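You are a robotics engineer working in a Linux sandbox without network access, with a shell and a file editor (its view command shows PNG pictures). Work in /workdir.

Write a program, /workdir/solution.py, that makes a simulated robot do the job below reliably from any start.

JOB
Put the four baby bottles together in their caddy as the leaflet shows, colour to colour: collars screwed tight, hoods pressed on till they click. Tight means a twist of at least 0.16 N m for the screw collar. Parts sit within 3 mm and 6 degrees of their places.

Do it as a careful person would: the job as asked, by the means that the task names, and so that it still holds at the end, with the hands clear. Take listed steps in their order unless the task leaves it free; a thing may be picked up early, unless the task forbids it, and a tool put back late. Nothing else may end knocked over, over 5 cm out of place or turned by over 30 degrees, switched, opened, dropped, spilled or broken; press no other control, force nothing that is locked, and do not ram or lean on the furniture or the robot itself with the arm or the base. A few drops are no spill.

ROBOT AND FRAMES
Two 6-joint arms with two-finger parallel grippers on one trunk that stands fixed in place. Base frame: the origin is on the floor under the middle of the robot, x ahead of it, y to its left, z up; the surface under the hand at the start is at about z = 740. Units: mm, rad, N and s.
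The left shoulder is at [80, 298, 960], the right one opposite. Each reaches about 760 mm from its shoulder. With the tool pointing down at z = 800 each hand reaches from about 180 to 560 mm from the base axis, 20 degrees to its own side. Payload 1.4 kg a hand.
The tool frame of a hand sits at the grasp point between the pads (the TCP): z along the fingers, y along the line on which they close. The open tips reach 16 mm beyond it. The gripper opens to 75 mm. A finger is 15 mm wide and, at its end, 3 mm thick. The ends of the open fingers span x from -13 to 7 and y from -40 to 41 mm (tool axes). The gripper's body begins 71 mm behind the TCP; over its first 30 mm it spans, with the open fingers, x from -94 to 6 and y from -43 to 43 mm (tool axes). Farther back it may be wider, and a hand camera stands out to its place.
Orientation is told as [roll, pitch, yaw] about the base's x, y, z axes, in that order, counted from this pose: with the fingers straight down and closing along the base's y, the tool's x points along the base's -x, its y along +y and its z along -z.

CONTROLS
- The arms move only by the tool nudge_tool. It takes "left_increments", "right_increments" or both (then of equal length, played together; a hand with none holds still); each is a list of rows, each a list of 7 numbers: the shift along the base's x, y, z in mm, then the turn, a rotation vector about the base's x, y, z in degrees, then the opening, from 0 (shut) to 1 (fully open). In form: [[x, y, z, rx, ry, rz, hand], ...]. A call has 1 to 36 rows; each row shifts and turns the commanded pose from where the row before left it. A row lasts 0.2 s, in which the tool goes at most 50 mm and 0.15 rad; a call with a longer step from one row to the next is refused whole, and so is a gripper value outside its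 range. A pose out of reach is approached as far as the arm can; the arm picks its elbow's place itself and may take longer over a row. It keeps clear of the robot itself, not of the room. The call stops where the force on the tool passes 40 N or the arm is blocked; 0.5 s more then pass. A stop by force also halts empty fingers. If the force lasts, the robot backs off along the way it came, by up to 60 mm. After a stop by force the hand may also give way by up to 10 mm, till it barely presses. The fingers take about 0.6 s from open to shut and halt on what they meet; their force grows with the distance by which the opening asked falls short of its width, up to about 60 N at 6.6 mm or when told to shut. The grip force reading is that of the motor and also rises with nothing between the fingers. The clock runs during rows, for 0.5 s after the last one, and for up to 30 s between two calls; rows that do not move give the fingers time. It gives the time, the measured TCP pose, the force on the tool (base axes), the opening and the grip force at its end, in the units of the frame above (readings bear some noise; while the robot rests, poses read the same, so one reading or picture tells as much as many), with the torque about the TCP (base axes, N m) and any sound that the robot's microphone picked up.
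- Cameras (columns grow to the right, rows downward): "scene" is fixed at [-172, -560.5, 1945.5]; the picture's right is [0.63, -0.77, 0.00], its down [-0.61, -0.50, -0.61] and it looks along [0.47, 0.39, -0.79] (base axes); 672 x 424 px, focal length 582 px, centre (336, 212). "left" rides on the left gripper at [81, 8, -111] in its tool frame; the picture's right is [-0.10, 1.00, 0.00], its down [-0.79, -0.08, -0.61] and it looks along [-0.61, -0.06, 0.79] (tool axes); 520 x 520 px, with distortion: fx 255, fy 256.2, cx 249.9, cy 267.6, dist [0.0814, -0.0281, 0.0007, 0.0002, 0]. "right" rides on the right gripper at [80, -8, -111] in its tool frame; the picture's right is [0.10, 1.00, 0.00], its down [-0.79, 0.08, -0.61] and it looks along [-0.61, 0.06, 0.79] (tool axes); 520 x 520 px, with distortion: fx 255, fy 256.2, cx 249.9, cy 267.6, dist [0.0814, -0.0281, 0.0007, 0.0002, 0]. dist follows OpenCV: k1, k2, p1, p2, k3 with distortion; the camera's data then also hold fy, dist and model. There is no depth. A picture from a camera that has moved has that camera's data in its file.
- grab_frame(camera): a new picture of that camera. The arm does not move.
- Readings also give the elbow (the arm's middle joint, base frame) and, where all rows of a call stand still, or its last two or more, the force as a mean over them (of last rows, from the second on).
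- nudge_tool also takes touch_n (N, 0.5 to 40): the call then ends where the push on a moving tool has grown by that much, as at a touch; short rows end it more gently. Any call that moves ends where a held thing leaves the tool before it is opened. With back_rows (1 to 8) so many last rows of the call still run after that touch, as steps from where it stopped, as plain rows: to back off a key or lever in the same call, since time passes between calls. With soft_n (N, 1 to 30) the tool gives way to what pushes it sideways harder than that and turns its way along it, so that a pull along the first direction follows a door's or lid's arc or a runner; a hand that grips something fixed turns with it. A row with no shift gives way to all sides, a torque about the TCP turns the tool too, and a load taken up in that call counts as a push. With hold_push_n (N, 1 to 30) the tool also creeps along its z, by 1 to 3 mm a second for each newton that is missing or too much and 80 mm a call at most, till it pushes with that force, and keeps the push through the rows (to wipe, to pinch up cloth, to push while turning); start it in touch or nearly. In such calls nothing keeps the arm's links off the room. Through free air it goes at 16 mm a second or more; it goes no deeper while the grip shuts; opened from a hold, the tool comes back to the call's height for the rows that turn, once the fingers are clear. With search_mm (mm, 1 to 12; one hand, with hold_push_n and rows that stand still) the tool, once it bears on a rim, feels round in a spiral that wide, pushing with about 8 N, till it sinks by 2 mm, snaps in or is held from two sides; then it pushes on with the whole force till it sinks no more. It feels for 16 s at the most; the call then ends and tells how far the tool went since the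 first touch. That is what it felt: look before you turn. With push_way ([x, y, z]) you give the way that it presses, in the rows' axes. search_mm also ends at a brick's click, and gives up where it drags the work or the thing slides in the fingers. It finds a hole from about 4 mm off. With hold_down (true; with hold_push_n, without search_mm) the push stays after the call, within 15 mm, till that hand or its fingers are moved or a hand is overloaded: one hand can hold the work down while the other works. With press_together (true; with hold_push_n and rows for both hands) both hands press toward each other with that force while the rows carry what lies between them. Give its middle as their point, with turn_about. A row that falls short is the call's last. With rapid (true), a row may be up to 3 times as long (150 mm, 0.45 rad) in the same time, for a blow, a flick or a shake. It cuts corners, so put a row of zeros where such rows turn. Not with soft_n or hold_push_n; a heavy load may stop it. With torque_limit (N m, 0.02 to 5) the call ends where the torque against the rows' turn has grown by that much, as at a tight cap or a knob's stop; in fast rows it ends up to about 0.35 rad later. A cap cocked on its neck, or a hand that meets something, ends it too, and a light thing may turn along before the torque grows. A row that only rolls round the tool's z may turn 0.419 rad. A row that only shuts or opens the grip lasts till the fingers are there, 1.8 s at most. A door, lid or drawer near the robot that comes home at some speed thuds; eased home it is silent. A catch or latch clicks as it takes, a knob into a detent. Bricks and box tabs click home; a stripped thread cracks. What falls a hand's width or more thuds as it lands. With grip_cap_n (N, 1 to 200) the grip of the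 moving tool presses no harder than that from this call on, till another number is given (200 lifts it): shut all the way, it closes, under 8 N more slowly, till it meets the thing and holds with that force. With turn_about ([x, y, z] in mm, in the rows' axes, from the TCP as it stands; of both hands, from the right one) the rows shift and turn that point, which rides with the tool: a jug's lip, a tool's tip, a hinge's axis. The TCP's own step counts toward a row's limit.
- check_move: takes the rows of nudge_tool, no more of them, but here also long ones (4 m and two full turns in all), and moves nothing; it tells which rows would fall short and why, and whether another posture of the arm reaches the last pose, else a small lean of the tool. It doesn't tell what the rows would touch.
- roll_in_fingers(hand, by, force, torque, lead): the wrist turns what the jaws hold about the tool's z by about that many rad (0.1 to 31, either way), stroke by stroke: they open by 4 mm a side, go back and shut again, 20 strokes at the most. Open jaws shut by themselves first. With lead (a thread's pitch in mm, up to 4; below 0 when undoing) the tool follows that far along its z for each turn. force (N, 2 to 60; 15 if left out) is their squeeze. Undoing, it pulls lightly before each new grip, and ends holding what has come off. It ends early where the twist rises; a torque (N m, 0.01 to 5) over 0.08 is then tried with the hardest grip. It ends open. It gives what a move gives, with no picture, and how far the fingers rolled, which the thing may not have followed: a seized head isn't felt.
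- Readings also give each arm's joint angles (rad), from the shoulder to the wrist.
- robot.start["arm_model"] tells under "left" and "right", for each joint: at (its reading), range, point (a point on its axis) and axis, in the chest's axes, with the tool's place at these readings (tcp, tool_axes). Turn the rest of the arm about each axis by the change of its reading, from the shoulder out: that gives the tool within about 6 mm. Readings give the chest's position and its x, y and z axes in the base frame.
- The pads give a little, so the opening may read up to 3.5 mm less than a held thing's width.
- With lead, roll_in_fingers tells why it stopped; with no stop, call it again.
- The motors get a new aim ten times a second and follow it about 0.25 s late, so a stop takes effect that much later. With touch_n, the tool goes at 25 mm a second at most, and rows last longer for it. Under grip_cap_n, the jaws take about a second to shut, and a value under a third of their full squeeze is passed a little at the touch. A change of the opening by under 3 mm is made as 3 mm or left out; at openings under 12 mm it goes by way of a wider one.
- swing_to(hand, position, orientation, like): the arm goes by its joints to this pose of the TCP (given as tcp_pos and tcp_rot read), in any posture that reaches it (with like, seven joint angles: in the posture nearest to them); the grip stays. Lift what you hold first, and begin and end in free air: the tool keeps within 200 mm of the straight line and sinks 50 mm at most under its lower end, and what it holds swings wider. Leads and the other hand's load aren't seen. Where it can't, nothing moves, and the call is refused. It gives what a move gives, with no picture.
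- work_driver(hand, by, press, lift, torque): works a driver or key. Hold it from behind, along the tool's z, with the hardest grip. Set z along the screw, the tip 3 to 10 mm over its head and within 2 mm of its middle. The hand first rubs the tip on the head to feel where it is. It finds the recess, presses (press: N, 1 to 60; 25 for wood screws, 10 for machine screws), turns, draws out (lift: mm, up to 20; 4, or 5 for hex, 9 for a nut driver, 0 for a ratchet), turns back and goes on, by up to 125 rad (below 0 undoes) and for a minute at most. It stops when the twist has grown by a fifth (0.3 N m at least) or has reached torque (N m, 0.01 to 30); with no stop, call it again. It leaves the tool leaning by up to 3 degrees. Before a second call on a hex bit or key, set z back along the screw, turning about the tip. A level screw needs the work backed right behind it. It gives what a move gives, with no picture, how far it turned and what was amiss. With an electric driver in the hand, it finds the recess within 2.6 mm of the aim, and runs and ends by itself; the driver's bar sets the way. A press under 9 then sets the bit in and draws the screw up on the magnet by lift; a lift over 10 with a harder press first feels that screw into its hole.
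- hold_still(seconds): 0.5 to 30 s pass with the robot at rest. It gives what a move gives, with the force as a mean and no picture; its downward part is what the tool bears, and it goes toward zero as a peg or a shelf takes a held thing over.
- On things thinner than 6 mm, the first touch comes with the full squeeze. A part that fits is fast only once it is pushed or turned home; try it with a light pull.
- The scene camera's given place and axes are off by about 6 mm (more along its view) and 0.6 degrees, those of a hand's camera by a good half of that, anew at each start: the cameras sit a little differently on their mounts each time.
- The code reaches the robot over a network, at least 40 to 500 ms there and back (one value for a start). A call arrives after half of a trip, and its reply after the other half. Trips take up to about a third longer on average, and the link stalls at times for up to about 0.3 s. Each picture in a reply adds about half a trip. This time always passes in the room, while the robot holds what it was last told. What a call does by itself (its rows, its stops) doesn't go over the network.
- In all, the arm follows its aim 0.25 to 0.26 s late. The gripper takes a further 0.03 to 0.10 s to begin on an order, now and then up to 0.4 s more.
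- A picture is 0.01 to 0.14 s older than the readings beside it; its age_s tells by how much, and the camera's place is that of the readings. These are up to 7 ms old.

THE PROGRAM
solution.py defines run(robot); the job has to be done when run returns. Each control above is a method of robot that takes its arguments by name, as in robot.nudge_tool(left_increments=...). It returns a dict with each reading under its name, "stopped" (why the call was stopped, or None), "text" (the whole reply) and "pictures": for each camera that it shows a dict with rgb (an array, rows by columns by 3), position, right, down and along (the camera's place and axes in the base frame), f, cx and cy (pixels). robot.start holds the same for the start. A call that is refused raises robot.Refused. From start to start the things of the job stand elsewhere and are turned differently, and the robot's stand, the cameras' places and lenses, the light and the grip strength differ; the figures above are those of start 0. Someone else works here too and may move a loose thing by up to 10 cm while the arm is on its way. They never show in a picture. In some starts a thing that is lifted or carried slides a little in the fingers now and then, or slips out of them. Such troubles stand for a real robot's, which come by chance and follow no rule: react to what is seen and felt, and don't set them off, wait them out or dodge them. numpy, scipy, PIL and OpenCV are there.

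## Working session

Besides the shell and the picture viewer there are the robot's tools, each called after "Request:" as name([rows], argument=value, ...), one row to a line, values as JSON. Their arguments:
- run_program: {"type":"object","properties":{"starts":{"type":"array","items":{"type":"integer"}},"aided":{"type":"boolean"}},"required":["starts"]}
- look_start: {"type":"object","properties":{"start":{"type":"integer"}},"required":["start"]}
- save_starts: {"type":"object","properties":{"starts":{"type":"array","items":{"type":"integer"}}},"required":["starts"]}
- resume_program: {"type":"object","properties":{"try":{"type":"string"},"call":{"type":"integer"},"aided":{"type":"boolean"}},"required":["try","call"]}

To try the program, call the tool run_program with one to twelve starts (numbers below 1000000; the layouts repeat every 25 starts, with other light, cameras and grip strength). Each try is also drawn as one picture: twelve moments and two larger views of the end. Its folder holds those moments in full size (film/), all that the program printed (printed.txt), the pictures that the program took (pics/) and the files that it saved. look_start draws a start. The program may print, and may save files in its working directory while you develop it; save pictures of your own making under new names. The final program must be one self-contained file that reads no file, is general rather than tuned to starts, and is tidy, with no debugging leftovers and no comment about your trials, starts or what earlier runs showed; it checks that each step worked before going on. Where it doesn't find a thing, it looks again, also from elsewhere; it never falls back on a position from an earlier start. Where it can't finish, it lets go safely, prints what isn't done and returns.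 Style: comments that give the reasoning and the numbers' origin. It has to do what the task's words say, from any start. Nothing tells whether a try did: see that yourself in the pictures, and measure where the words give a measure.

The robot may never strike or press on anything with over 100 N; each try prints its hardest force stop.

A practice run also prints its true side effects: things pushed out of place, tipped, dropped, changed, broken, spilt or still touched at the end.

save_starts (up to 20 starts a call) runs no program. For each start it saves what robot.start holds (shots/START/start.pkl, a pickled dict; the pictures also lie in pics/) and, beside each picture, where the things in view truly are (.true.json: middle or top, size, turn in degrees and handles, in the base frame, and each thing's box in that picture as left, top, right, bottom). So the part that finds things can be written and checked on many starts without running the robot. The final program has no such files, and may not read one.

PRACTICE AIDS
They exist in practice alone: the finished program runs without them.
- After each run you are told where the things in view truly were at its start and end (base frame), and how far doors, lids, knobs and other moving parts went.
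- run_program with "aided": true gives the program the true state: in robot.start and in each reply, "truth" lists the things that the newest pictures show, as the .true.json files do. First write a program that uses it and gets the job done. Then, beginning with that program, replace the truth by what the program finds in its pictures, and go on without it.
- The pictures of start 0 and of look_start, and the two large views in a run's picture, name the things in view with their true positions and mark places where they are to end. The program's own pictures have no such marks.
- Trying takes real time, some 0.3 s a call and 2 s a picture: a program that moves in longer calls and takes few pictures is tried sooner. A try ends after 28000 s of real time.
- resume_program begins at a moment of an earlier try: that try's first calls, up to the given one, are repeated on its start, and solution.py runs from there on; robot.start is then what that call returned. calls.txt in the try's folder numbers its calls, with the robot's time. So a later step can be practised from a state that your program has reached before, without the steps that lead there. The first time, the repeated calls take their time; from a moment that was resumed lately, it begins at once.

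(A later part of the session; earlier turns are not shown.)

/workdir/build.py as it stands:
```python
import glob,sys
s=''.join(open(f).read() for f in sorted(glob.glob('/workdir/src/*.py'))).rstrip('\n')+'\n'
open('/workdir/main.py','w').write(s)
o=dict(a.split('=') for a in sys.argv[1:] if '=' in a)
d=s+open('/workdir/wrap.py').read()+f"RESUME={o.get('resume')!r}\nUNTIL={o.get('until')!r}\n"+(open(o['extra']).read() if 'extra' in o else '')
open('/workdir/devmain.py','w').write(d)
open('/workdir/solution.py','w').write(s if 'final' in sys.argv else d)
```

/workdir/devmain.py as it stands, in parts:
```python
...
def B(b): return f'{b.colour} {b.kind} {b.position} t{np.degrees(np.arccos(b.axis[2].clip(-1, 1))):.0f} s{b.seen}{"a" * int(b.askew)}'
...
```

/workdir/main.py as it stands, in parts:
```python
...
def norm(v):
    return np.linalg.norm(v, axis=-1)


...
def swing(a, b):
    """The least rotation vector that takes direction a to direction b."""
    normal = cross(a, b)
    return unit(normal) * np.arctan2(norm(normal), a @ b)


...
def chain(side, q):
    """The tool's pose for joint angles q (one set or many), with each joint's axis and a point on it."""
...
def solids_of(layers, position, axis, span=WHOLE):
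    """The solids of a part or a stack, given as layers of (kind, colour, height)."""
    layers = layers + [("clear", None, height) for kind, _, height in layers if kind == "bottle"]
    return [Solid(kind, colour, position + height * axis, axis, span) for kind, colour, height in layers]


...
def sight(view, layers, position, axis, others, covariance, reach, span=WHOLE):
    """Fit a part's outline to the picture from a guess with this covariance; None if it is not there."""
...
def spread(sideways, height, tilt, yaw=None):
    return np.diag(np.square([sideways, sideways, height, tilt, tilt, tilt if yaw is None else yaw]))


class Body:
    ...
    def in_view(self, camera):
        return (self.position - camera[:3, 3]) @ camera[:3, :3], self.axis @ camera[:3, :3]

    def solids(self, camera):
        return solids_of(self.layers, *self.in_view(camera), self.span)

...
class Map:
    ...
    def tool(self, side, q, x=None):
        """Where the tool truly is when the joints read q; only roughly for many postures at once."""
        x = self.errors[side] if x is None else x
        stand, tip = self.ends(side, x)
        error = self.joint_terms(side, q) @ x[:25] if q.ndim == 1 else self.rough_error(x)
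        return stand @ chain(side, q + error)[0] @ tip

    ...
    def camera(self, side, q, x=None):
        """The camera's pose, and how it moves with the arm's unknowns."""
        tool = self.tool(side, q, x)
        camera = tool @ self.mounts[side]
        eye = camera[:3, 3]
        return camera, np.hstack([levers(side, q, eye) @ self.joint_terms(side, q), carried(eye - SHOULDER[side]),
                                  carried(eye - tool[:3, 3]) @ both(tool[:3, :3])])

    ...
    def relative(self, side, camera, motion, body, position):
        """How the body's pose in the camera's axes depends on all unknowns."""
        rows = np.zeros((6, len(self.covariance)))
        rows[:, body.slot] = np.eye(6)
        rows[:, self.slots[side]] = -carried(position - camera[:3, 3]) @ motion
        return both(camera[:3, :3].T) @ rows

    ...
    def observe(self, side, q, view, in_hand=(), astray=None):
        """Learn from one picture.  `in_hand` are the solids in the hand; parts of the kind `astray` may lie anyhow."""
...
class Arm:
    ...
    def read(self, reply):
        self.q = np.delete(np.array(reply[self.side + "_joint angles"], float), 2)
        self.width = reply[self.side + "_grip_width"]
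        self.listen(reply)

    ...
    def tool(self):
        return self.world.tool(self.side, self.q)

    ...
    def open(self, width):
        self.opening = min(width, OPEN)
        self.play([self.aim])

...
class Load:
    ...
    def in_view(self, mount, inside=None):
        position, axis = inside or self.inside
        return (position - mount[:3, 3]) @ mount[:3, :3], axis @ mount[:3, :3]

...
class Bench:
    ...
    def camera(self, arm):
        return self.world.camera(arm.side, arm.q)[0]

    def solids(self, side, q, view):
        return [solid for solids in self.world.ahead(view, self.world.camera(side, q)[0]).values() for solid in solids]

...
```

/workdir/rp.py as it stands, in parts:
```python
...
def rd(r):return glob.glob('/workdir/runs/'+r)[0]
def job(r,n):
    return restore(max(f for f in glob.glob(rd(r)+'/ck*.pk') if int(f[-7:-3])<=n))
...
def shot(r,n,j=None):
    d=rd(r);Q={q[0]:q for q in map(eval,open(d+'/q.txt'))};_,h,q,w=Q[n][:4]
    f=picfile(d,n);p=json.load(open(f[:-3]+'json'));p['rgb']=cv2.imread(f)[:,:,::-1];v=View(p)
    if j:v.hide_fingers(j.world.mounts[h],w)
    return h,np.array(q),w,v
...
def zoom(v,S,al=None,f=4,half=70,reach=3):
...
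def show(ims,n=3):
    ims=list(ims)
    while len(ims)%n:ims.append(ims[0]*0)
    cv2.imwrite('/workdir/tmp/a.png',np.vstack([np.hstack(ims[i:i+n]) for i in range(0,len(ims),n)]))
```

```bash
cd /workdir && cat rp.py && cat wrap.py | head -150
```

```text
import sys,glob,json,time;sys.path.insert(0,'/workdir')
import devmain as M
from devmain import *
np.set_printoptions(precision=2,suppress=True,linewidth=170)
def rd(r):return glob.glob('/workdir/runs/'+r)[0]
def job(r,n):
    return restore(max(f for f in glob.glob(rd(r)+'/ck*.pk') if int(f[-7:-3])<=n))
def picfile(d,n):
    G=[int(l.split()[0]) for l in open(d+'/calls.txt') if 'grab_frame' in l]
    F=sorted((f for f in glob.glob(d+'/pics/*.png') if not f.split('/')[-1].startswith('000_')),key=lambda f:int(f.split('/')[-1].split('_')[0]))
    return F[G.index(n)-len(G)]
def shot(r,n,j=None):
    d=rd(r);Q={q[0]:q for q in map(eval,open(d+'/q.txt'))};_,h,q,w=Q[n][:4]
    f=picfile(d,n);p=json.load(open(f[:-3]+'json'));p['rgb']=cv2.imread(f)[:,:,::-1];v=View(p)
    if j:v.hide_fingers(j.world.mounts[h],w)
    return h,np.array(q),w,v
def looks(r):return [q[0] for q in map(eval,open(rd(r)+'/q.txt'))]
def zoom(v,S,al=None,f=4,half=70,reach=3):
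    c=v.project(S[0].middle[None])[0];al=al or S
    A=np.array([[f,0,f*(half-c[0])],[0,f,f*(half-c[1])]],np.float32)
    im=cv2.warpAffine(np.clip(v.image*1.2,0,255).astype(np.uint8)[:,:,::-1],A,(2*half*f,2*half*f),flags=cv2.INTER_CUBIC)
    for s in S:
        if s.colour:
            p,n=open_outline(v,s,al)
            if not len(p):continue
            o,_=find_edges(v,s.colour,p,n,reach)
            for x,e in zip(v.project(p),o):cv2.circle(im,tuple(np.rint(A@np.r_[x,1]).astype(int)),1,(0,0,255) if e!=e else (255,255,255) if abs(e)<1.1 else (0,255,255),-1)
    return im
def show(ims,n=3):
    ims=list(ims)
    while len(ims)%n:ims.append(ims[0]*0)
    cv2.imwrite('/workdir/tmp/a.png',np.vstack([np.hstack(ims[i:i+n]) for i in range(0,len(ims),n)]))


# =========================================================================== development only
import pickle, time, functools, os, sys, traceback
np.set_printoptions(precision=1, suppress=True, linewidth=200)
cv2.setNumThreads(1)
NM = {'baby bottle': 'bottle', 'vent tube': 'vent', 'teat': 'teat', 'screw collar': 'collar', 'bottle hood': 'hood'}
class Proxy:
    def __init__(s, robot, n=0):
        s.robot, s.n, s.start, s.Refused, s.clock, s.truth, s.wait = robot, n, robot.start, robot.Refused, robot.start['clock'], None, 0
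        s.log = open('log.txt', 'w', buffering=1)
    def __getattr__(s, name):
        def call(**k):
            t = time.time()
            r = getattr(s.robot, name)(**k)
            s.wait += time.time() - t
            s.n += 1
            s.clock = r.get('clock', s.clock)
            if 'truth' in r and name == 'grab_frame': s.truth = r['truth']
            if name != 'grab_frame': s.last = r
            extra = [l for l in r['text'].split('\n') if 'heard' in l or 'reach' in l]
            if r.get('stopped') or extra: L('  !!', r.get('stopped'), extra)
            return r
        return call
def L(*a):
    print(f'{P.n:4d} {P.clock:6.0f}', *a, file=P.log)
def truths(tr):
    out = []
    for t in tr or []:
        c = np.array(t['centre'], float); y = np.radians(t['yaw'])
        if 'caddy' in t['name']: out += [('cup', np.r_[c[:2] + (k - 1.5) * 82 * np.array([np.cos(y), np.sin(y)]), 740], 0) for k in range(4)]
        elif t['name'] in NM:
            k = NM[t['name']]; a = np.radians(t['tilt']); a = np.array([np.sin(a) * np.sin(y), -np.sin(a) * np.cos(y), np.cos(a)])
            out.append((k, c + a * {'vent': 32.3, 'bottle': -50, 'teat': -20, 'collar': -9, 'hood': -24}[k], t['tilt']))
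    return out
def tr(kind, pos):
    c = [t for t in truths(P.truth) if t[0] == kind]
    if not c: return ''
    t = min(c, key=lambda t: norm(t[1] - pos))
    return f'true-est {t[1] - pos} tilt {t[2]}' if norm(t[1] - pos) < 120 else ''
def B(b): return f'{b.colour} {b.kind} {b.position} t{np.degrees(np.arccos(b.axis[2].clip(-1, 1))):.0f} s{b.seen}{"a" * int(b.askew)}'
def hook(cls, name, before=None, after=None):
    f = getattr(cls, name)
    @functools.wraps(f)
    def g(s, *a, **k):
        if before: before(s, *a, **k)
        r = f(s, *a, **k)
        if after: after(s, r, *a, **k)
        return r
    setattr(cls, name, g)
FOCUS = []
def after_look(s, view, arm, astray=None):
    w = s.world; n = sum(b.last == w.looks for b in w.bodies); t = f'  look {arm.side[0]} n{n}'
    if arm.load:
        l = arm.load; l.position, l.axis = l.inside; p = apply(arm.tool, l.position[None])[0]
        for b in FOCUS:
            if b in w.bodies:
                cam, mo = w.camera(arm.side, arm.q); R_ = w.relative(arm.side, cam, mo, b, p)[:3]; R_ = cam[:3, :3] @ R_; t += f' sig {np.sqrt(np.diag(R_ @ w.covariance @ R_.T))}'
        t += f' load {"ok" if l.ok else "UNSEEN"} in {l.position} a{np.degrees(np.arctan2(l.axis[0], -l.axis[2])):.1f} w{arm.width} at {p} {tr(l.body.kind, p)} {" ".join(DBG[-2:])}'
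    for b in FOCUS:
        t += f' | {"+" if s.sees(b) else "-" if b in w.bodies else "X"}{B(b)} {tr(b.kind, b.position)}'
    L(t)
    f = 1.5; im = cv2.resize(np.clip(view.image * 1.2, 0, 255).astype(np.uint8)[:, :, ::-1], None, fx=f, fy=f, interpolation=cv2.INTER_CUBIC)
    cam = w.camera(arm.side, arm.q)[0]; A = {b: S for b, S in w.ahead(view, cam).items()}
    if arm.load: A[arm.load] = solids_of(arm.load.body.layers, *arm.load.in_view(w.mounts[arm.side]))
    al = [x for S in A.values() for x in S]
    for b, S in A.items():
        for x in S:
            if x.colour and x.middle[2] < 330:
                for p in view.project(open_outline(view, x, al)[0])[::2]:
                    cv2.circle(im, tuple(((p + .5) * f).astype(int)), 1, (255, 255, 255) if (b.ok if b is arm.load else b.last == w.looks) else (0, 0, 255), -1)
    cv2.putText(im, str(P.n), (5, 20), 0, .7, (0, 255, 255), 2)
    cv2.imwrite(f'v{P.n:04d}.jpg', im, [cv2.IMWRITE_JPEG_QUALITY, 80])
    QLOG.write(repr((P.n, arm.side, arm.q.tolist(), arm.width)) + '\n')
def focus(*b): FOCUS[:] = [x for x in b if x]
def save(s, name):
    rob = s.robot; s.robot = None
    for a in s.arms.values(): a.robot = None
    lenses = s.lenses; s.lenses = {}
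    import copy, gzip
    for k, v in lenses.items():
        v = s.lenses[k] = copy.copy(v); v.masks = v.soft = v.pale = v.wood = None; v.image = np.zeros(v.image.shape[:2] + (0,))
    pts = s.ground.points; s.ground.points = None
    class Pk(pickle.Pickler):
        def persistent_id(_, o):
            if isinstance(o, type) and globals().get(o.__name__) is o and o.__name__ != 'Rotation': return o.__name__
            if isinstance(o, Grip):
                for k, v in GRIPS.items():
                    if o in v: return (k, v.index(o))
                for k, v in RIGHTING.items():
                    if o in v: return (k, -1)
    try:
        with gzip.open(name, 'wb', 1) as f: Pk(f).dump(plain(s))
    except Exception as e: L('save failed', e)
    s.robot, s.lenses, s.ground.points = rob, lenses, pts
    for a in s.arms.values(): a.robot = rob
def plain(s):
    # objects -> nested dicts, so that no class has to be importable
    memo = {}
    def go(o):
        if isinstance(o, (Job, Map, Ground, Arm, Body, View, Load)):
            if id(o) not in memo:
                memo[id(o)] = d = {'__c': type(o).__name__}; d.update({k: go(v) for k, v in vars(o).items()})
            return memo[id(o)]
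        if isinstance(o, dict): return {k: go(v) for k, v in o.items()}
        if isinstance(o, list): return [go(v) for v in o]
        return o
    return go(s)
def restore(name, robot=None):
    import gzip
    class Up(pickle.Unpickler):
        def persistent_load(_, k): return GRIPS[k[0]][k[1]] if k[1] >= 0 else RIGHTING[k[0]][0]
    memo = {}
    def go(o):
        if isinstance(o, dict) and '__c' in o:
            if id(o) not in memo:
                c = globals()[o['__c']]; memo[id(o)] = x = c.__new__(c)
                if c is Body: x.__init__(o['kind'], o['colour'], o['position'], o['axis'])
                if c is Job and robot: x.__init__(robot)
                vars(x).update({k: go(v) for k, v in o.items() if k != '__c'})
            return memo[id(o)]
        if isinstance(o, dict): return {k: go(v) for k, v in o.items()}
        if isinstance(o, list): return [go(v) for v in o]
        return o
    s = go(Up(gzip.open(name)).load()); s.robot = robot; s.ground.points = Ground().points
    for a in s.arms.values(): a.robot = robot; a.snapped = vars(s).setdefault("snapped", set()); vars(a).setdefault("handled", None)
    if 'board' not in vars(s.ground): s.ground.outline_things(); s.rack_home = s.ground.rack; s.rack_lost = False
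    vars(s.ground).setdefault("rack", np.eye(4)); vars(s.world).setdefault("table", widened(s.ground.table, -20))
    s.world.cups = s.cups; vars(s.world).setdefault('caddy_missed', 0); vars(s).setdefault('caddy_ready', False)
    for c, b in vars(s).pop('stacks', {}).items(): s.world.remove(s.cups[c]); s.cups[c] = b; b.layers.append(('cup', c, -8.0))
    return s
def ck(s, *a):
    save(s, f'ck{P.n:04d}.pk'); L('==', *a, f'real {time.time() - T0:.0f} wait {P.wait:.0f}')
DBG = []
def install():
    hook(Load, 'fitted', after=lambda s, r, *a: DBG.append(f'{r[0].support:.2f}/{r[0].count}' if r[0] else '-'))
    hook(Load, 'check', after=lambda s, r, *a: setattr(s, 'ok', r))
    hook(Bench, 'look', after=after_look)
    hook(Bench, 'approach', lambda s, arm, body, tool, back: (focus(body), L(' approach', arm.side, B(body), 'q', (100 * s.world.joints(arm.side, tool)).round())))
    hook(Bench, 'carry', lambda s, b, so, ta: setattr(P, 'target', ta))
    hook(Bench, 'take', lambda s, b, so, o: L(' take grip', so.options[o][0].grip.height, 'lean', np.degrees(so.options[o][0].grip.leans[so.options[o][1]]).round(), 'open', round(so.options[o][0].opening), 'cost', so.cost[o].round(1), P.target.cost[o].round(1), 'seat' if P.target.base else 'RELAY', P.target.position, P.target.axis), lambda s, r, *a: focus())
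    hook(Bench, 'lower', lambda s, arm, st, tool: (focus(st.base), L(' put q', (100 * s.world.joints(arm.side, tool)).round(), st.position, st.axis)), lambda s, r, *a: r or L(' SLID'))
    hook(Bench, 'stand_up', lambda s, b: L(' STAND_UP', B(b)))
    hook(Map, 'add', after=lambda s, r, b, c: b.seen and FOCUS.append(b))
    hook(Arm, 'shut', after=lambda s, r, f: L('  shut', s.width, P.last[s.side + '_gripper_force']))
    hook(Arm, 'settle', lambda s, *a, **k: setattr(P, 'n0', P.n), lambda s, r, goal, *a, **k: P.n > P.n0 + 2 and L('  settle', P.n - P.n0, 'off', s.tool[:3, 3] - goal[:3, 3]))
    hook(Arm, 'line', after=lambda s, r, *a, **k: s.load and FOCUS and L('  line', apply(s.tool, s.load.inside[0][None])[0] - (FOCUS[0].position + SEATS[s.load.body.kind][0] * UP), 'w', s.width))
    hook(Job, 'twist', after=lambda s, r, arm, collar, st, **k: L('  twist', r, k, B(collar), tr('collar', collar.position)))
    hook(Arm, 'follow', after=lambda s, r, path, press=0, **k: np.any(press) and L('  press', np.max(press), len(path), 'F', P.last[s.side + '_force'], 'M', P.last[s.side + '_moment'], 'tcp', s.tool[:3, 3], 'w', s.width))
    hook(Bench, 'search', lambda s, *a, **k: (focus(), L(' search')))
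```

```bash
cd /workdir && python3 build.py >/dev/null; cat > tmp/m1.py <<'E'
from rp import *
r='056_start1';j=job(r,1077)
ims=[]
b=[b for b in j.world.bodies if b.kind=='collar' and b.colour=='purple'][0]
for n in (1080,1082,1087,1093,1099,1101):
    h,q,w,v=shot(r,n,j)
    cam,mo=j.world.camera(h,q)
    rows=j.world.relative(h,cam,mo,b,b.position)
    cov=4*rows@j.world.covariance@rows.T+spread(2,2,.02)
    p,a=b.in_view(cam)
    reach=3+1.5*np.sqrt(cov[0,0]+cov[1,1])*v.focal[0]/norm(p)
    s=sight(v,b.layers,p,a,[],cov,reach)
    print(n,q,round(reach,1),s and (round(s.support,2),s.count,cam[:3,:3]@(s.position-p), np.degrees(norm(swing(a,s.axis))).round(1)))
    ims.append(zoom(v,solids_of(b.layers,s.position,s.axis) if s else b.solids(cam),half=55))
    j.world.observe(h,q,v)
    print('   ',B(b),b.last==j.world.looks, j.world.tool(h,q)[:3,3])
show(ims)
E
./py tmp/m1.py
```

```text
1080 [ 0.14  1.03  1.16  0.28  1.62 -0.09] 6.7 None
    purple collar [424.27 215.13 740.07] t0 s6 False [ 636.56 -228.4   774.69]
1082 [ 0.12  1.13  0.9   0.38  1.57 -0.07] 6.5 None
    purple collar [424.28 215.13 740.07] t0 s6 False [ 672.68 -231.63  793.9 ]
1087 [ 0.12  1.26  0.76  0.4   1.57 -0.07] 6.4 None
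    purple collar [424.28 215.13 740.07] t0 s6 False [ 685.24 -231.57  763.67]
1093 [ 0.12  1.26  0.74  0.4   1.57 -0.07] 6.7 None
    purple collar [424.28 215.13 740.07] t0 s6 False [ 687.23 -230.17  765.27]
1099 [ 0.12  1.3   0.69  0.42  1.56 -0.07] 6.5 None
    purple collar [424.28 215.13 740.07] t0 s6 False [ 689.14 -231.18  757.26]
1101 [ 0.12  1.29  0.7   0.41  1.57 -0.07] 6.7 None
    purple collar [424.28 215.13 740.07] t0 s6 False [ 690.69 -228.4   763.28]
```

```bash
cd /workdir && sed -i "s/b.colour=='purple'\]\[0\]/b.colour=='purple' and b.position[0]>600][0];print([B(x) for x in j.world.bodies if x.colour=='purple'])/" tmp/m1.py && ./py tmp/m1.py; W=200 ./lg 056_start1 0 1077 'purple collar' | head -20
```

```text
['purple hood [424.48 215.2  739.83] t0 s60', 'purple bottle [483.5  -39.41 747.8 ] t1 s68', 'purple collar [424.27 215.13 740.07] t0 s6', 'purple bottle [423.51 213.69 738.92] t0 s4', 'purple collar [ 688.53 -226.89  740.07] t0 s12']
1080 [ 0.14  1.03  1.16  0.28  1.62 -0.09] 9.7 (np.float64(0.69), np.int64(118), array([ 3.01, -4.55,  0.51]), np.float64(0.3))
    purple collar [ 689.57 -229.69  740.3 ] t0 s13 True [ 636.56 -228.4   774.69]
1082 [ 0.12  1.13  0.9   0.38  1.57 -0.07] 9.4 (np.float64(0.92), np.int64(175), array([ 2.04,  0.43, -0.16]), np.float64(0.7))
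    purple collar [ 690.47 -229.9   740.36] t0 s14 True [ 672.68 -231.63  793.9 ]
1087 [ 0.12  1.26  0.76  0.4   1.57 -0.07] 10.4 (np.float64(0.68), np.int64(149), array([ 3.61,  0.13, -1.05]), np.float64(0.5))
    purple collar [ 690.47 -229.9   740.36] t0 s14 False [ 685.24 -231.57  763.67]
1093 [ 0.12  1.26  0.74  0.4   1.57 -0.07] 14.5 (np.float64(0.78), np.int64(171), array([4.88, 0.69, 0.92]), np.float64(0.6))
    purple collar [ 694.72 -229.55  740.53] t0 s15 True [ 687.23 -230.17  765.27]
1099 [ 0.12  1.3   0.69  0.42  1.56 -0.07] 10.5 (np.float64(0.6), np.int64(130), array([ 2.51, -2.3 , -1.42]), np.float64(0.3))
    purple collar [ 694.72 -229.55  740.53] t0 s15 False [ 689.14 -231.18  757.26]
1101 [ 0.12  1.29  0.7   0.41  1.57 -0.07] 12.7 (np.float64(0.76), np.int64(166), array([ 2.03, -0.78, -2.34]), np.float64(0.2))
    purple collar [ 695.88 -229.94  740.29] t0 s16 True [ 690.69 -228.4   763.28]
 989 2198 approach right purple collar [732.6 -252.8 739.4] t0 s48 q [9. 129. 83. 9. 165. 0.]
 991 2203 look r n1 | -purple collar [732.6 -252.8 739.4] t0 s48 
 993 2207 look r n1 | Xpurple collar [732.6 -252.8 739.4] t0 s48 
 993 2207 TROUBLE the purple collar is not where it was
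 994 2210 make_room purple collar [782.4 -260.2 739.9] t0 s2
 994 2210 drag purple collar [782.4 -260.2 739.9] t0 s2
 994 2210 approach right purple collar [782.4 -260.2 739.9] t0 s2 q [14. 140. 96. -34. 211. 182.]
 996 2229 look r n1 | +purple collar [783.2 -259.7 739.9] t0 s3 
 998 2232 look r n1 | +purple collar [783.6 -260.4 739.9] t0 s4 
1004 2246 look r n0 | -purple collar [783.6 -260.4 739.9] t0 s4 
1011 2261 make_room purple collar [783.6 -260.4 739.9] t0 s4
1011 2261 drag purple collar [783.6 -260.4 739.9] t0 s4
1011 2261 approach right purple collar [783.6 -260.4 739.9] t0 s4 q [17. 151. 58. 9. 178. -173.]
1015 2286 look r n1 | +purple collar [784.9 -261.7 740.] t0 s5 
1017 2289 look r n1 | +purple collar [789.2 -263.2 739.9] t0 s6 
1021 2299 make_room purple collar [789.2 -263.2 739.9] t0 s6
1021 2299 drag purple collar [789.2 -263.2 739.9] t0 s6
1021 2299 approach right purple collar [789.2 -263.2 739.9] t0 s6 q [12. 146. 68. 5. 205. 189.]
1024 2320 make_room purple collar [789.2 -263.2 739.9] t0 s6
1024 2320 drag purple collar [789.2 -263.2 739.9] t0 s6
```

View /workdir/tmp/a.png

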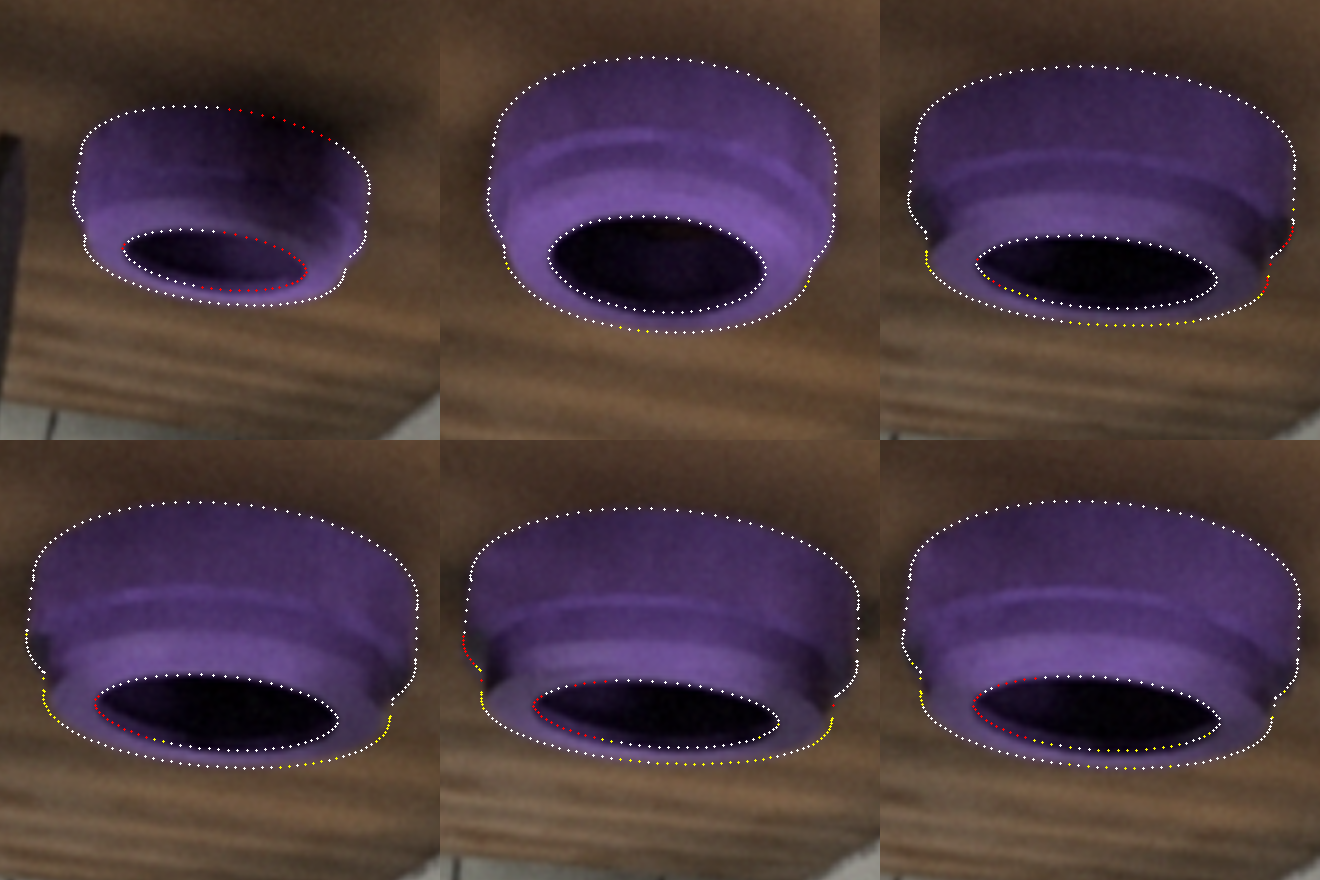

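```bash
cd /workdir && for s in 15 18 6; do d=runs/056_start$s; echo "== $s"; ls $d | grep -v '^v[0-9]\|^ck' | tr '\n' ' '; echo; tail -4 $d/log.txt | cut -c1-200; grep '==' $d/log.txt | tail -1; du -sh $d; done; for s in 10 22 23 24 1 3 4 16 17; do grep '==' runs/056_start$s/log.txt | tail -1; done; df -h /workdir | tail -1; free -m
```

```text
== 15
a.txt log.txt pics printed.txt q.txt solution.py 
 241    436  approach right blue vent [ 497.3 -373.1  759.6] t79 s23 q [ -2. 105. 111.  95. 158. -78.]
 243    456   look r n5 | +blue vent [ 497.4 -373.1  759.5] t79 s24 true-est [3.9 7.3 0.2] tilt 78
 245    459   look r n5 | +blue vent [ 497.3 -373.1  759.6] t79 s25 true-est [4.  7.3 0.1] tilt 78
 247    463   look r n3 | +blue vent [ 497.2 -373.1  759.6] t79 s26 true-est [4.  7.3 0.1] tilt 78
 241    436 == fit vent real 334 wait 242
41M	runs/056_start15
== 18
a.txt log.txt pics printed.txt q.txt solution.py 
 281    623   look r n11
 283    629   look r n4
 283    629 == fit vent real 1426 wait 313
 283    629  search
 283    629 == fit vent real 1426 wait 313
56M	runs/056_start18
== 6
a.txt log.txt pics printed.txt q.txt solution.py 
 268    607  seated True [ 0.   0.8 99.3] blue vent [428.1 -87.  847.6] t1 s2
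 268    607  seated True [ 0.   0.8 99.3] blue vent [428.1 -87.  847.6] t1 s2
 268    607 == fit vent real 1408 wait 323
 268    607  search
 268    607 == fit vent real 1408 wait 323
41M	runs/056_start6
1533   3353 == return_caddy real 3902 wait 2246
1308   3264 == return_caddy real 3727 wait 2554
1049   2570 == return_caddy real 3352 wait 1840
1365   3256 == return_caddy real 3844 wait 2079
1469   3294 == return_caddy real 3950 wait 2205
1014   2349 == return_caddy real 3250 wait 1624
1210   3204 == return_caddy real 3712 wait 2044
1327   3165 == return_caddy real 3760 wait 2079
1158   2526 == return_caddy real 3424 wait 1703
/dev/vda        252G  9.3G   72G  12% /
               total        used        free      shared  buff/cache   available
Mem:            3984         394        3361          13         489        3589
Swap:              0           0           0
```

```bash
cd /workdir && W=190 ./lg 056_start1 900 960 'press|twist|TROUBLE|approach|!!' | tail -32; echo; W=190 ./lg 056_start10 895 1075 'twist|TROUBLE|approach|!!' | tail -40
```

```text
 900 2002 press 24.0 4 F [3.4, -2.9, 21.8] M [-0.03, 0.0, 0.04] tcp [505.5 122.6 850.1] w 53.4
 901 2006 press 24 15 F [-2.1, 1.7, 21.7] M [-0.07, -0.04, 0.2] tcp [508.4 123.8 851.2] w 53.4
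 902 2007 press 16.0 3 F [-0.7, 0.1, -0.6] M [0.06, -0.06, 0.01] tcp [513.1 122.8 858.3] w 53.4
 904 2009 twist None {} pink collar [513. 120.7 837.8] t0 s14 T [12. 1.3 -0.8] tilt 0
 909 2020 press 24.0 4 F [-1.6, 1.9, 22.1] M [-0.13, -0.21, -0.02] tcp [509. 121.7 852.6] w 53.4
 910 2027 press 24 15 F [-3.0, 1.3, 22.3] M [-0.15, 0.02, 0.29] tcp [509.5 122.9 853.2] w 53.4
 911 2028 press 16.0 3 F [-5.9, 1.8, 0.0] M [-0.05, 0.02, 0.06] tcp [512.9 122. 858.9] w 53.4
 913 2030 twist None {'torque_limit': 0.17} pink collar [514.3 120.8 837.8] t0 s15 T [13.7 1.2 -0.8] tilt 0
 921 2048 press 24.0 4 F [1.6, -0.4, 22.2] M [-0.09, -0.09, -0.07] tcp [507.5 119.4 851.9] w 53.7
 922 2055 press 24 15 F [-1.4, 0.7, 21.6] M [-0.12, -0.04, 0.17] tcp [508.4 123.7 851.3] w 53.7
 923 2056 press 16.0 3 F [8.9, -3.3, 1.7] M [-0.07, 0.02, 0.01] tcp [512.8 122.7 857.8] w 53.7
 925 2061 twist None {'torque_limit': 0.17} pink collar [514.3 120.6 837.8] t0 s16 T [12.7 1.4 -0.8] tilt 0
 933 2079 press 24.0 4 F [-1.1, 0.4, 20.9] M [-0.2, -0.27, 0.02] tcp [508.1 121.6 850.4] w 53.7
 934 2086 press 24 15 F [0.8, 0.0, 22.1] M [-0.16, 0.09, 0.17] tcp [508. 124. 850.9] w 53.7
 935 2087 press 16.0 3 F [-3.5, 1.1, 1.7] M [-0.07, 0.04, 0.09] tcp [512.2 122.6 857.] w 53.7
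 937 2090 twist None {'torque_limit': 0.17} pink collar [514.8 120.7 837.8] t0 s17 T [13.2 1.3 -0.8] tilt 0
 945 2107 press 24.0 4 F [-4.8, 2.5, 20.9] M [-0.19, -0.3, -0.02] tcp [508.5 119.6 852.3] w 53.7
 946 2113 press 24 15 F [0.5, -0.2, 22.4] M [-0.08, 0.01, 0.17] tcp [508. 124.6 850.2] w 53.7
 947 2114 press 16.0 3 F [-5.4, 2.6, 0.4] M [-0.03, -0.02, -0.01] tcp [512.9 123.1 857.2] w 53.7
 949 2116 twist None {'torque_limit': 0.17} pink collar [514.8 120.4 837.8] t0 s18 T [13.2 1.6 -0.8] tilt 0
 951 2119 TROUBLE the pink collar does not get tight
 951 2119 approach left pink collar [514.9 122.6 838.2] t0 s19 q [36. 80. 116. 84. 152. -21.]

 897 1966 twist None {} pink collar [517.6 28.8 837.4] t0 s15 T [-4.6 -3.8 -0.4] tilt 0
 907 1989 twist None {'torque_limit': 0.17} pink collar [517.8 28.8 837.4] t0 s16 T [-4.8 -3.8 -0.4] tilt 0
 916 2011 twist None {'torque_limit': 0.17} pink collar [516.6 30.4 837.4] t0 s17 T [-5.6 -3.4 -0.4] tilt 0
 927 2036 twist None {'torque_limit': 0.17} pink collar [515.7 30.2 837.4] t0 s18 T [-4.7 -4.2 -0.4] tilt 0
 937 2059 twist None {'torque_limit': 0.17} pink collar [517.3 29.1 837.4] t0 s19 T [-4.3 -4.1 -0.4] tilt 0
 939 2062 TROUBLE the pink collar does not get tight
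 939 2062 approach left pink collar [518.9 29.2 837.3] t0 s20 q [54. 85. 112. 76. 158. 13.]
 953 2088 twist None {} pink collar [518.8 28.6 837.4] t0 s24 T [-5.8 -3.6 -0.4] tilt 0
 963 2108 twist None {} pink collar [518.9 29.6 837.4] t0 s25 T [-5.9 -2.6 -0.4] tilt 0
 974 2133 twist None {'torque_limit': 0.17} pink collar [518. 30.7 837.4] t0 s26 T [-6. -3.7 -0.4] tilt 0
 983 2155 twist None {'torque_limit': 0.17} pink collar [516.4 30.1 837.4] t0 s27 T [-5.4 -4.1 -0.4] tilt 0
 996 2185 twist None {'torque_limit': 0.17} pink collar [516.6 28.6 837.4] t0 s28 T [-4.6 -3.6 -0.4] tilt 0
1007 2210 twist None {'torque_limit': 0.17} pink collar [517.1 28.4 837.4] t0 s29 T [-5.1 -4.4 -0.4] tilt 0
1009 2213 TROUBLE the pink collar does not get tight
1009 2213 approach left pink collar [517.7 28.7 837.7] t1 s30 q [52. 84. 112. 76. 149. -8.]
1032 2260 twist None {} pink collar [517.6 28. 837.4] t0 s34 T [-5.6 -4. -0.4] tilt 0
1044 2284 twist None {} pink collar [518.1 29.2 837.4] t0 s35 T [-4.1 -3.2 -0.4] tilt 0
1053 2304 twist None {'torque_limit': 0.17} pink collar [517.8 31.2 837.4] t0 s36 T [-4.8 -3.2 -0.4] tilt 0
1059 2316 !! stopped in row 3 (left hand): the torque grew by the amount asked; the commanded pose is now the measured one []
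1060 2317 twist stopped in row 3 (left hand): the torque grew by the amount asked; the commanded pose is now the measured one {'torque_limit': 0.17} pink collar [515.9 30.6 837.4] t0 s37 T [
1064 2328 approach right yellow collar [361.2 -41.8 739.9] t0 s25 q [77. 53. 216. -2. 178. 34.]
```

```bash
cd /workdir && cat runs/056_start{15,18,6}/printed.txt | head; ls -l --time-style=full-iso runs/056_start{15,18,6}/log.txt runs/056_start1/log.txt | cut -c24-; for s in 15 18 6 1 24; do echo; grep '==' runs/056_start$s/log.txt | awk '{printf "%s:%s:%d/%d ", $1,$5,$(NF-2),$(NF-2)-$NF}' | cut -c1-700; done; sed -n 150,220p wrap.py
```

```text
t 89254 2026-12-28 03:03:07.923693385 +0000 runs/056_start1/log.txt
t 16008 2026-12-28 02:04:19.059544544 +0000 runs/056_start15/log.txt
t 11273 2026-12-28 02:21:22.283587701 +0000 runs/056_start18/log.txt
t 17693 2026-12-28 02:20:44.079586090 +0000 runs/056_start6/log.txt

36:24:49/19 43:bottle:61/23 43:[528.8:534/32 61:bottle:83/33 61:[497.4:506/33 61:bottle:84/34 89:bottle:121/46 89:bottle:121/46 111:bottle:150/55 111:bottle:150/55 138:bottle:183/60 138:bottle:183/60 161:bottle:217/67 183:bottle:250/74 183:bottle:250/74 183:vent:250/74 216:vent:297/82 216:vent:297/82 241:vent:334/92 241:vent:334/92 

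36:21:49/19 70:bottle:112/45 81:[526.1:502/-28 96:bottle:144/56 105:[504.7:479/-36 105:bottle:159/60 136:bottle:199/68 136:bottle:199/68 179:bottle:265/80 179:bottle:265/80 214:bottle:314/90 214:bottle:314/90 250:bottle:360/104 250:bottle:360/104 250:vent:361/105 283:vent:1426/1113 

36:25:48/15 42:bottle:62/22 42:[387.7:425/134 42:bottle:63/23 64:bottle:100/37 64:bottle:100/37 88:bottle:141/53 88:bottle:141/53 119:bottle:184/60 119:bottle:184/60 146:bottle:218/63 146:bottle:218/63 146:vent:219/64 174:vent:271/74 174:vent:271/74 195:vent:304/79 199:vent:310/81 223:vent:364/108 268:vent:1408/1085 268:vent:1408/1085 

36:24:42/13 44:bottle:57/17 44:[534.2:511/-21 66:bottle:98/38 66:[533.8:511/-21 87:bottle:133/50 87:[533.6:511/-21 102:bottle:150/55 102:[506.5:488/-9 102:bottle:150/55 126:bottle:182/63 126:bottle:182/63 147:bottle:209/68 147:bottle:209/68 175:bottle:250/74 175:bottle:250/74 199:bottle:283/77 199:bottle:283/77 199:vent:283/77 232:vent:337/89 232:vent:337/89 263:vent:378/102 263:vent:378/102 288:vent:1429/1122 323:vent:1885/1512 323:vent:1885/1512 346:vent:1943/1537 372:vent:1989/1546 372:vent:1989/1546 372:teat:1989/1546 395:teat:2029/1551 395:teat:2029/1551 417:teat:2067/1558 417:teat:2068/1559 440:teat:2107/1566 440:teat:2107/1566 451:teat:2121/1568 489:teat:2175/1578 513:teat:2216/1585 5

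36:24:55/25 44:bottle:71/32 44:[584.4:562/-12 68:bottle:106/43 68:[584.3:563/-10 85:bottle:124/46 85:[542.8:535/30 85:bottle:125/47 114:bottle:166/53 114:bottle:166/53 139:bottle:205/58 139:bottle:206/59 167:bottle:247/63 167:bottle:247/63 205:bottle:306/72 205:bottle:306/72 205:vent:306/72 233:vent:341/84 233:vent:341/84 259:vent:1438/1139 280:vent:1852/1527 306:vent:1898/1536 306:vent:1898/1536 327:vent:1963/1567 356:vent:2010/1575 356:vent:2010/1575 390:vent:2091/1609 414:vent:2130/1616 414:vent:2130/1616 414:teat:2130/1616 444:teat:2181/1624 448:teat:2192/1630 448:teat:2192/1630 469:teat:2231/1639 469:teat:2231/1639 494:teat:2277/1644 494:teat:2277/1644 499:teat:2291/1650 503:teat:2301/1
    hook(Bench, 'search', lambda s, *a, **k: (focus(), L(' search')))
    hook(Bench, 'inspect', lambda s, p, *a: L(' inspect', p))
    hook(Bench, 'find_caddy', lambda s: (focus(*list(s.cups.values())[::3]), L(' find_caddy')), lambda s, r: L(' caddy', s.caddy()[:2, 3], np.degrees(turn_of(s.caddy()[:3, :3])[2]).round(), 'home', np.array(gap(s.caddy(), s.home)) * (1, 57.3)))
    hook(Job, 'slide_caddy', lambda s, g: L(' slide_caddy', g[:2, 3], np.degrees(turn_of(g[:3, :3])[2]).round()))
    hook(Job, 'move_rack', lambda s, g: (focus(), L(' move_rack from', s.ground.rack[:2, 3], np.degrees(turn_of(s.ground.rack[:3, :3])[2]).round(), 'to', g[:2, 3], np.degrees(turn_of(g[:3, :3])[2]).round())))
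    hook(Bench, 'find_rack', lambda s: L(' reckoned', s.ground.rack[:2, 3], np.degrees(turn_of(s.ground.rack[:3, :3])[2]).round()), lambda s, r: L(' rack', s.ground.rack[:2, 3], np.degrees(turn_of(s.ground.rack[:3, :3])[2]).round()))
    hook(Job, 'return_caddy', lambda s: ck(s, 'return_caddy'))
    hook(Job, 'drag', lambda s, b: L(' drag', B(b)))
    hook(Job, 'make_room', lambda s, b, *a: L(' make_room', B(b)))
    hook(Bench, 'set_aside', lambda s, b, *a: L(' set_aside', B(b)))
    hook(Job, 'fit', lambda s, kind: ck(s, 'fit', kind))
    hook(Job, 'bring_caddy', lambda s: L('== caddy', s.caddy()[:2, 3], [round(min(norm((c.position - x)[:2]) for x in SHOULDER.values())) for c in s.cups.values()]))
    hook(Job, 'find_all', lambda s: ck(s, 'find_all', len(s.world.bodies)), lambda s, r: L('found', {k: len(s.loose(k)) for k in STEPS}, len(s.world.bodies)))
    hook(Job, 'seated', after=lambda s, r, b, c: L(' seated', r, b.position - s.cups[c].position, B(b)))
    hook(Job, 'stroke', after=lambda s, r, *a: L(' stroke', r.side, 'lean', np.degrees(BAND.leans[r.lean]).round(), 'deg', 4 * len(r.spins) - 4, 'N', r.press))
    ALOG = open('a.txt', 'w', buffering=1)
    hook(Arm, 'play', after=lambda s, r, aims, **k: ALOG.write(repr((P.n, s.side, len(aims), s.aim.round(5).tolist(), s.q.tolist(), s.sag.round(5).tolist(), bool(s.pushed.any()), bool(r), np.round(aims[-2] if len(aims) > 1 else aims[-1], 5).tolist())) + '\n'))
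    hook(Trouble, '__init__', lambda s, *a: L('TROUBLE', *a))
plain_run = run
def run(robot):
    global P, T0, QLOG
    T0 = time.time(); QLOG = open('q.txt', 'w', buffering=1)
    pick = None
    if RESUME and robot.start['clock'] > 1:
        def off(f):
            j = restore(f)
            return sum(norm(a.q - np.delete(np.array(robot.start[k + '_joint angles']), 2)) for k, a in j.arms.items())
        pick = min(('/workdir/runs/%s/ck%04d.pk' % (r.split(':')[0], int(r.split(':')[1])) for r in RESUME.split(',')), key=off)
    P = Proxy(robot, int(pick[-7:-3]) if pick else 0); install()
    if pick:
        job = restore(pick, P); Job.survey = lambda s: None; Job.__new__ = lambda c, *a: job; Job.__init__ = lambda *a: None
        if job.cups: Job.find_all = lambda s: True
    if UNTIL:
        f = Job.fit
        def fit(s, kind):
            if kind == UNTIL: raise KeyboardInterrupt
            return f(s, kind)
        Job.fit = fit
    try: plain_run(P)
    except KeyboardInterrupt: pass
    except Exception: traceback.print_exc(file=P.log); print(traceback.format_exc()[-600:])
    L('END'); print('END calls', P.n, 'clock', round(P.clock), 'real', round(time.time() - T0), 'wait', round(P.wait))
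```

```bash
cd /workdir && cat > tmp/m2.py <<'E'
from rp import *
import re
for s in (10,22,23,24,1,3,4,16,17):
    d=rd(f'056_start{s}');A={a[0]:a for a in map(eval,open(d+'/a.txt'))}
    L=open(d+'/log.txt').read().split('\n');out=[]
    for i,l in enumerate(L):
        m=re.match(r'\s*(\d+)\s+\d+\s+press (\S+) (\d+) F (\[.*?\]) M (\[.*?\])',l)
        if m and float(m[2])>=20 and 5<int(m[3]) and int(m[3])!=12:
            n=int(m[1]);a=A[n];tw=next(x for x in L[i:] if 'twist' in x)
            if 'torque_limit' not in tw:continue
            p=A[n-1];e=abs(np.array(p[3])-p[4]);F=eval(L[i-1-('!!' in L[i-1])].split('F ')[1].split(' M')[0])
            R=chain(p[1],np.array(p[4]))[0]
            out.append(f"{m[2]}/{F[2]:.0f} e{e.max():.3f}@{e.argmax()} t{np.degrees(np.arccos(-R[2,2])):.0f} {'PASS' if 'grew' in tw else 'fail'}")
    print(s,' | '.join(out))
E
./py tmp/m2.py
```

```text
10 22/23 e0.147@1 t21 fail | 22/21 e0.147@1 t21 PASS | 22/19 e0.128@1 t22 fail | 22/20 e0.139@1 t23 fail | 22/21 e0.143@1 t23 fail | 22/21 e0.146@1 t23 fail | 22/20 e0.142@1 t23 fail | 22/22 e0.140@1 t23 fail | 22/20 e0.143@1 t23 fail | 22/20 e0.147@1 t23 fail | 22/20 e0.151@1 t21 fail | 22/22 e0.150@1 t21 PASS | 26/23 e0.135@1 t11 PASS
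22 22/20 e0.128@1 t24 PASS | 22/19 e0.137@1 t24 fail | 22/20 e0.134@1 t23 PASS | 22/19 e0.152@1 t24 PASS | 22/18 e0.132@1 t23 fail | 22/21 e0.130@1 t24 PASS
23 28/26 e0.129@1 t13 PASS | 24/21 e0.146@1 t17 PASS | 26/23 e0.129@1 t13 PASS | 24/22 e0.137@1 t19 PASS
24 24/21 e0.140@1 t20 fail | 24/21 e0.134@1 t20 PASS | 22/22 e0.145@1 t21 PASS | 22/20 e0.130@1 t21 PASS | 22/21 e0.147@1 t21 PASS
1 24/21 e0.130@1 t12 PASS | 24/22 e0.148@1 t18 fail | 24/21 e0.137@1 t18 PASS | 24/22 e0.133@1 t18 fail | 24/22 e0.129@1 t18 fail | 24/21 e0.128@1 t18 fail | 24/21 e0.123@1 t18 fail | 24/21 e0.121@1 t18 PASS | 24/23 e0.145@1 t20 fail | 24/21 e0.153@1 t20 PASS
3 24/22 e0.125@1 t14 PASS | 24/22 e0.133@1 t19 PASS | 26/23 e0.152@1 t12 PASS
4 24/21 e0.135@1 t18 PASS | 26/24 e0.142@1 t7 PASS | 26/24 e0.135@1 t13 PASS | 24/20 e0.136@1 t18 PASS
16 24/22 e0.137@1 t17 PASS | 24/22 e0.137@1 t17 PASS | 26/25 e0.146@1 t12 PASS | 24/21 e0.130@1 t17 PASS
17 24/22 e0.138@1 t18 PASS | 26/23 e0.139@1 t13 PASS | 26/24 e0.141@1 t11 PASS | 24/23 e0.142@1 t17 PASS
```

```bash
cd /workdir && W=170 ./lg 056_start24 490 560 . | grep -v 'settle\|search' | head -70
```

```text
 490 1164 look r n5 sig [0.1 0.2 0.3] load ok in [9.6 -0.1 21.8] a-30.6 w25.5 at [529.5 24.2 862.] T [-2.5 6.8 -0.] tilt 0 0.86/43 0.89/42 | +yellow bottle [529.6 24.5 74
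 494 1170 look r n6 | -yellow bottle [529.7 24.6 747.9] t0 s53 T [-4.7 5.4 0.1] tilt 0 | +tan teat [529.3 23.3 850.9] t1 s2 T [-3.3 6.7 -0.9] tilt 0
 494 1170 == fit teat real 2277 wait 633
 494 1170 seated True [-0.4 -1.3 103.] tan teat [529.3 23.3 850.9] t1 s2
 494 1170 seated True [-0.4 -1.3 103.] tan teat [529.3 23.3 850.9] t1 s2
 494 1170 == fit teat real 2277 wait 633
 494 1170 make_room tan teat [684.1 115.5 740.8] t1 s48
 494 1170 inspect [684.1 115.5 740.8]
 497 1187 look l n8
 499 1192 look l n6
 499 1192 TROUBLE there is no way to bring the tan teat
 499 1192 == fit teat real 2291 wait 641
 499 1192 make_room tan teat [684.1 115.5 740.8] t1 s50
 499 1192 inspect [684.1 115.5 740.8]
 501 1200 look l n8
 503 1204 look l n7
 503 1204 TROUBLE there is no way to bring the tan teat
 503 1204 == fit teat real 2301 wait 646
 503 1204 make_room tan teat [684.1 115.5 740.8] t1 s52
 503 1204 inspect [684.1 115.5 740.8]
 505 1210 look l n8
 507 1215 look l n6
 507 1215 TROUBLE there is no way to bring the tan teat
 507 1215 == fit teat real 2311 wait 651
 507 1215 make_room tan teat [684.1 115.5 740.8] t1 s54
 507 1215 inspect [684.1 115.5 740.8]
 509 1225 look l n8
 511 1228 look l n7
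 511 1228 TROUBLE there is no way to bring the tan teat
 511 1228 == fit teat real 2321 wait 657
 511 1228 make_room tan teat [684. 115.5 740.8] t1 s56
 511 1228 inspect [684. 115.5 740.8]
 513 1235 look l n8
 515 1240 look l n6
 515 1240 TROUBLE there is no way to bring the tan teat
 515 1240 == fit teat real 2332 wait 661
 515 1240 make_room tan teat [684. 115.4 740.8] t1 s58
 515 1240 inspect [684. 115.4 740.8]
 517 1248 look l n8
 519 1252 look l n7
 519 1252 TROUBLE there is no way to bring the tan teat
 519 1252 == fit teat real 2341 wait 667
 519 1252 make_room tan teat [684. 115.4 740.8] t1 s60
 519 1252 inspect [684. 115.4 740.8]
 521 1258 look l n8
 523 1262 look l n6
 523 1262 TROUBLE there is no way to bring the tan teat
 523 1262 == fit teat real 2350 wait 672
 523 1262 take grip 26 lean 48.0 open 34 cost 4.8 0.4 RELAY [490. 225. 739.5] [0. 0. 1.]
 523 1262 approach left tan teat [684. 115.4 740.8] t0 s62 q [19. 126. 79. 37. 113. -46.]
 525 1271 look l n2 | +tan teat [684. 115.4 740.8] t0 s63 T [-5. 6.6 -0.8] tilt 0
 527 1275 look l n2 | +tan teat [684. 115.4 740.8] t1 s64 T [-5. 6.6 -0.8] tilt 0
 531 1285 look l n0 | -tan teat [684. 115.4 740.8] t1 s64 T [-5. 6.6 -0.8] tilt 0
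 532 1285 look l n0 | -tan teat [684. 115.4 740.8] t1 s64 T [-5. 6.6 -0.8] tilt 0
 533 1289 shut 9.2 7.1
 534 1291 line [0.2 0.9 -84.6] w 9.2
 535 1291 look l n1 load ok in [28. -0.4 36.8] a-46.8 w9.2 at [683.9 114.5 755.2] T [-5.9 7.5 1.8] tilt 0 0.89/42 0.52/43 | Xtan teat [684. 115.4 740.8] t1 s64 T [-6. 6.6
 535 1291 put q [17. 51. 228. -42. 161. -1.] [490. 225. 739.5] [0. 0. 1.]
 537 1297 look l n5 load ok in [28.1 -0.5 35.6] a-46.6 w9.2 at [486. 226.5 765.4] T [-6.5 4.1 0.6] tilt 2 0.52/43 0.72/91
 546 1316 look l n5 | +tan teat [490.8 225.8 739.5] t0 s2 T [-6.8 5.2 0.5] tilt 0
 546 1316 == fit teat real 2388 wait 703
 546 1316 take grip 4.5 lean 24.0 open 52 cost 0.1 0.2 seat [588.2 176.9 849.2] [0. 0. 1.]
 546 1316 approach left tan teat [490.8 225.8 739.5] t0 s2 q [16. 70. 182. 25. 158. -0.]
 548 1322 look l n8 | +tan teat [491. 226.1 739.4] t0 s3 T [-7. 4.9 0.6] tilt 0
 550 1326 look l n5 | +tan teat [490.9 226.1 739.5] t0 s4 T [-6.9 4.9 0.5] tilt 0
 552 1330 look l n3 | +tan teat [490.8 226.1 739.6] t0 s5 T [-6.8 4.9 0.4] tilt 0
 554 1333 look l n3 | +tan teat [490.8 226.1 739.7] t0 s6 T [-6.8 4.9 0.3] tilt 0
 555 1337 shut 27.4 10.7
 556 1338 line [0.9 -1.6 -81.6] w 25.5
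 557 1338 look l n4 load ok in [6.2 0.1 21.9] a-23.8 w25.5 at [490.5 225.4 758.5] T [-5.5 5.6 0.5] tilt 0 0.72/91 1.00/53 | Xtan teat [490.8 226.1 739.7] t0 s6 T [-5.8 4.
```

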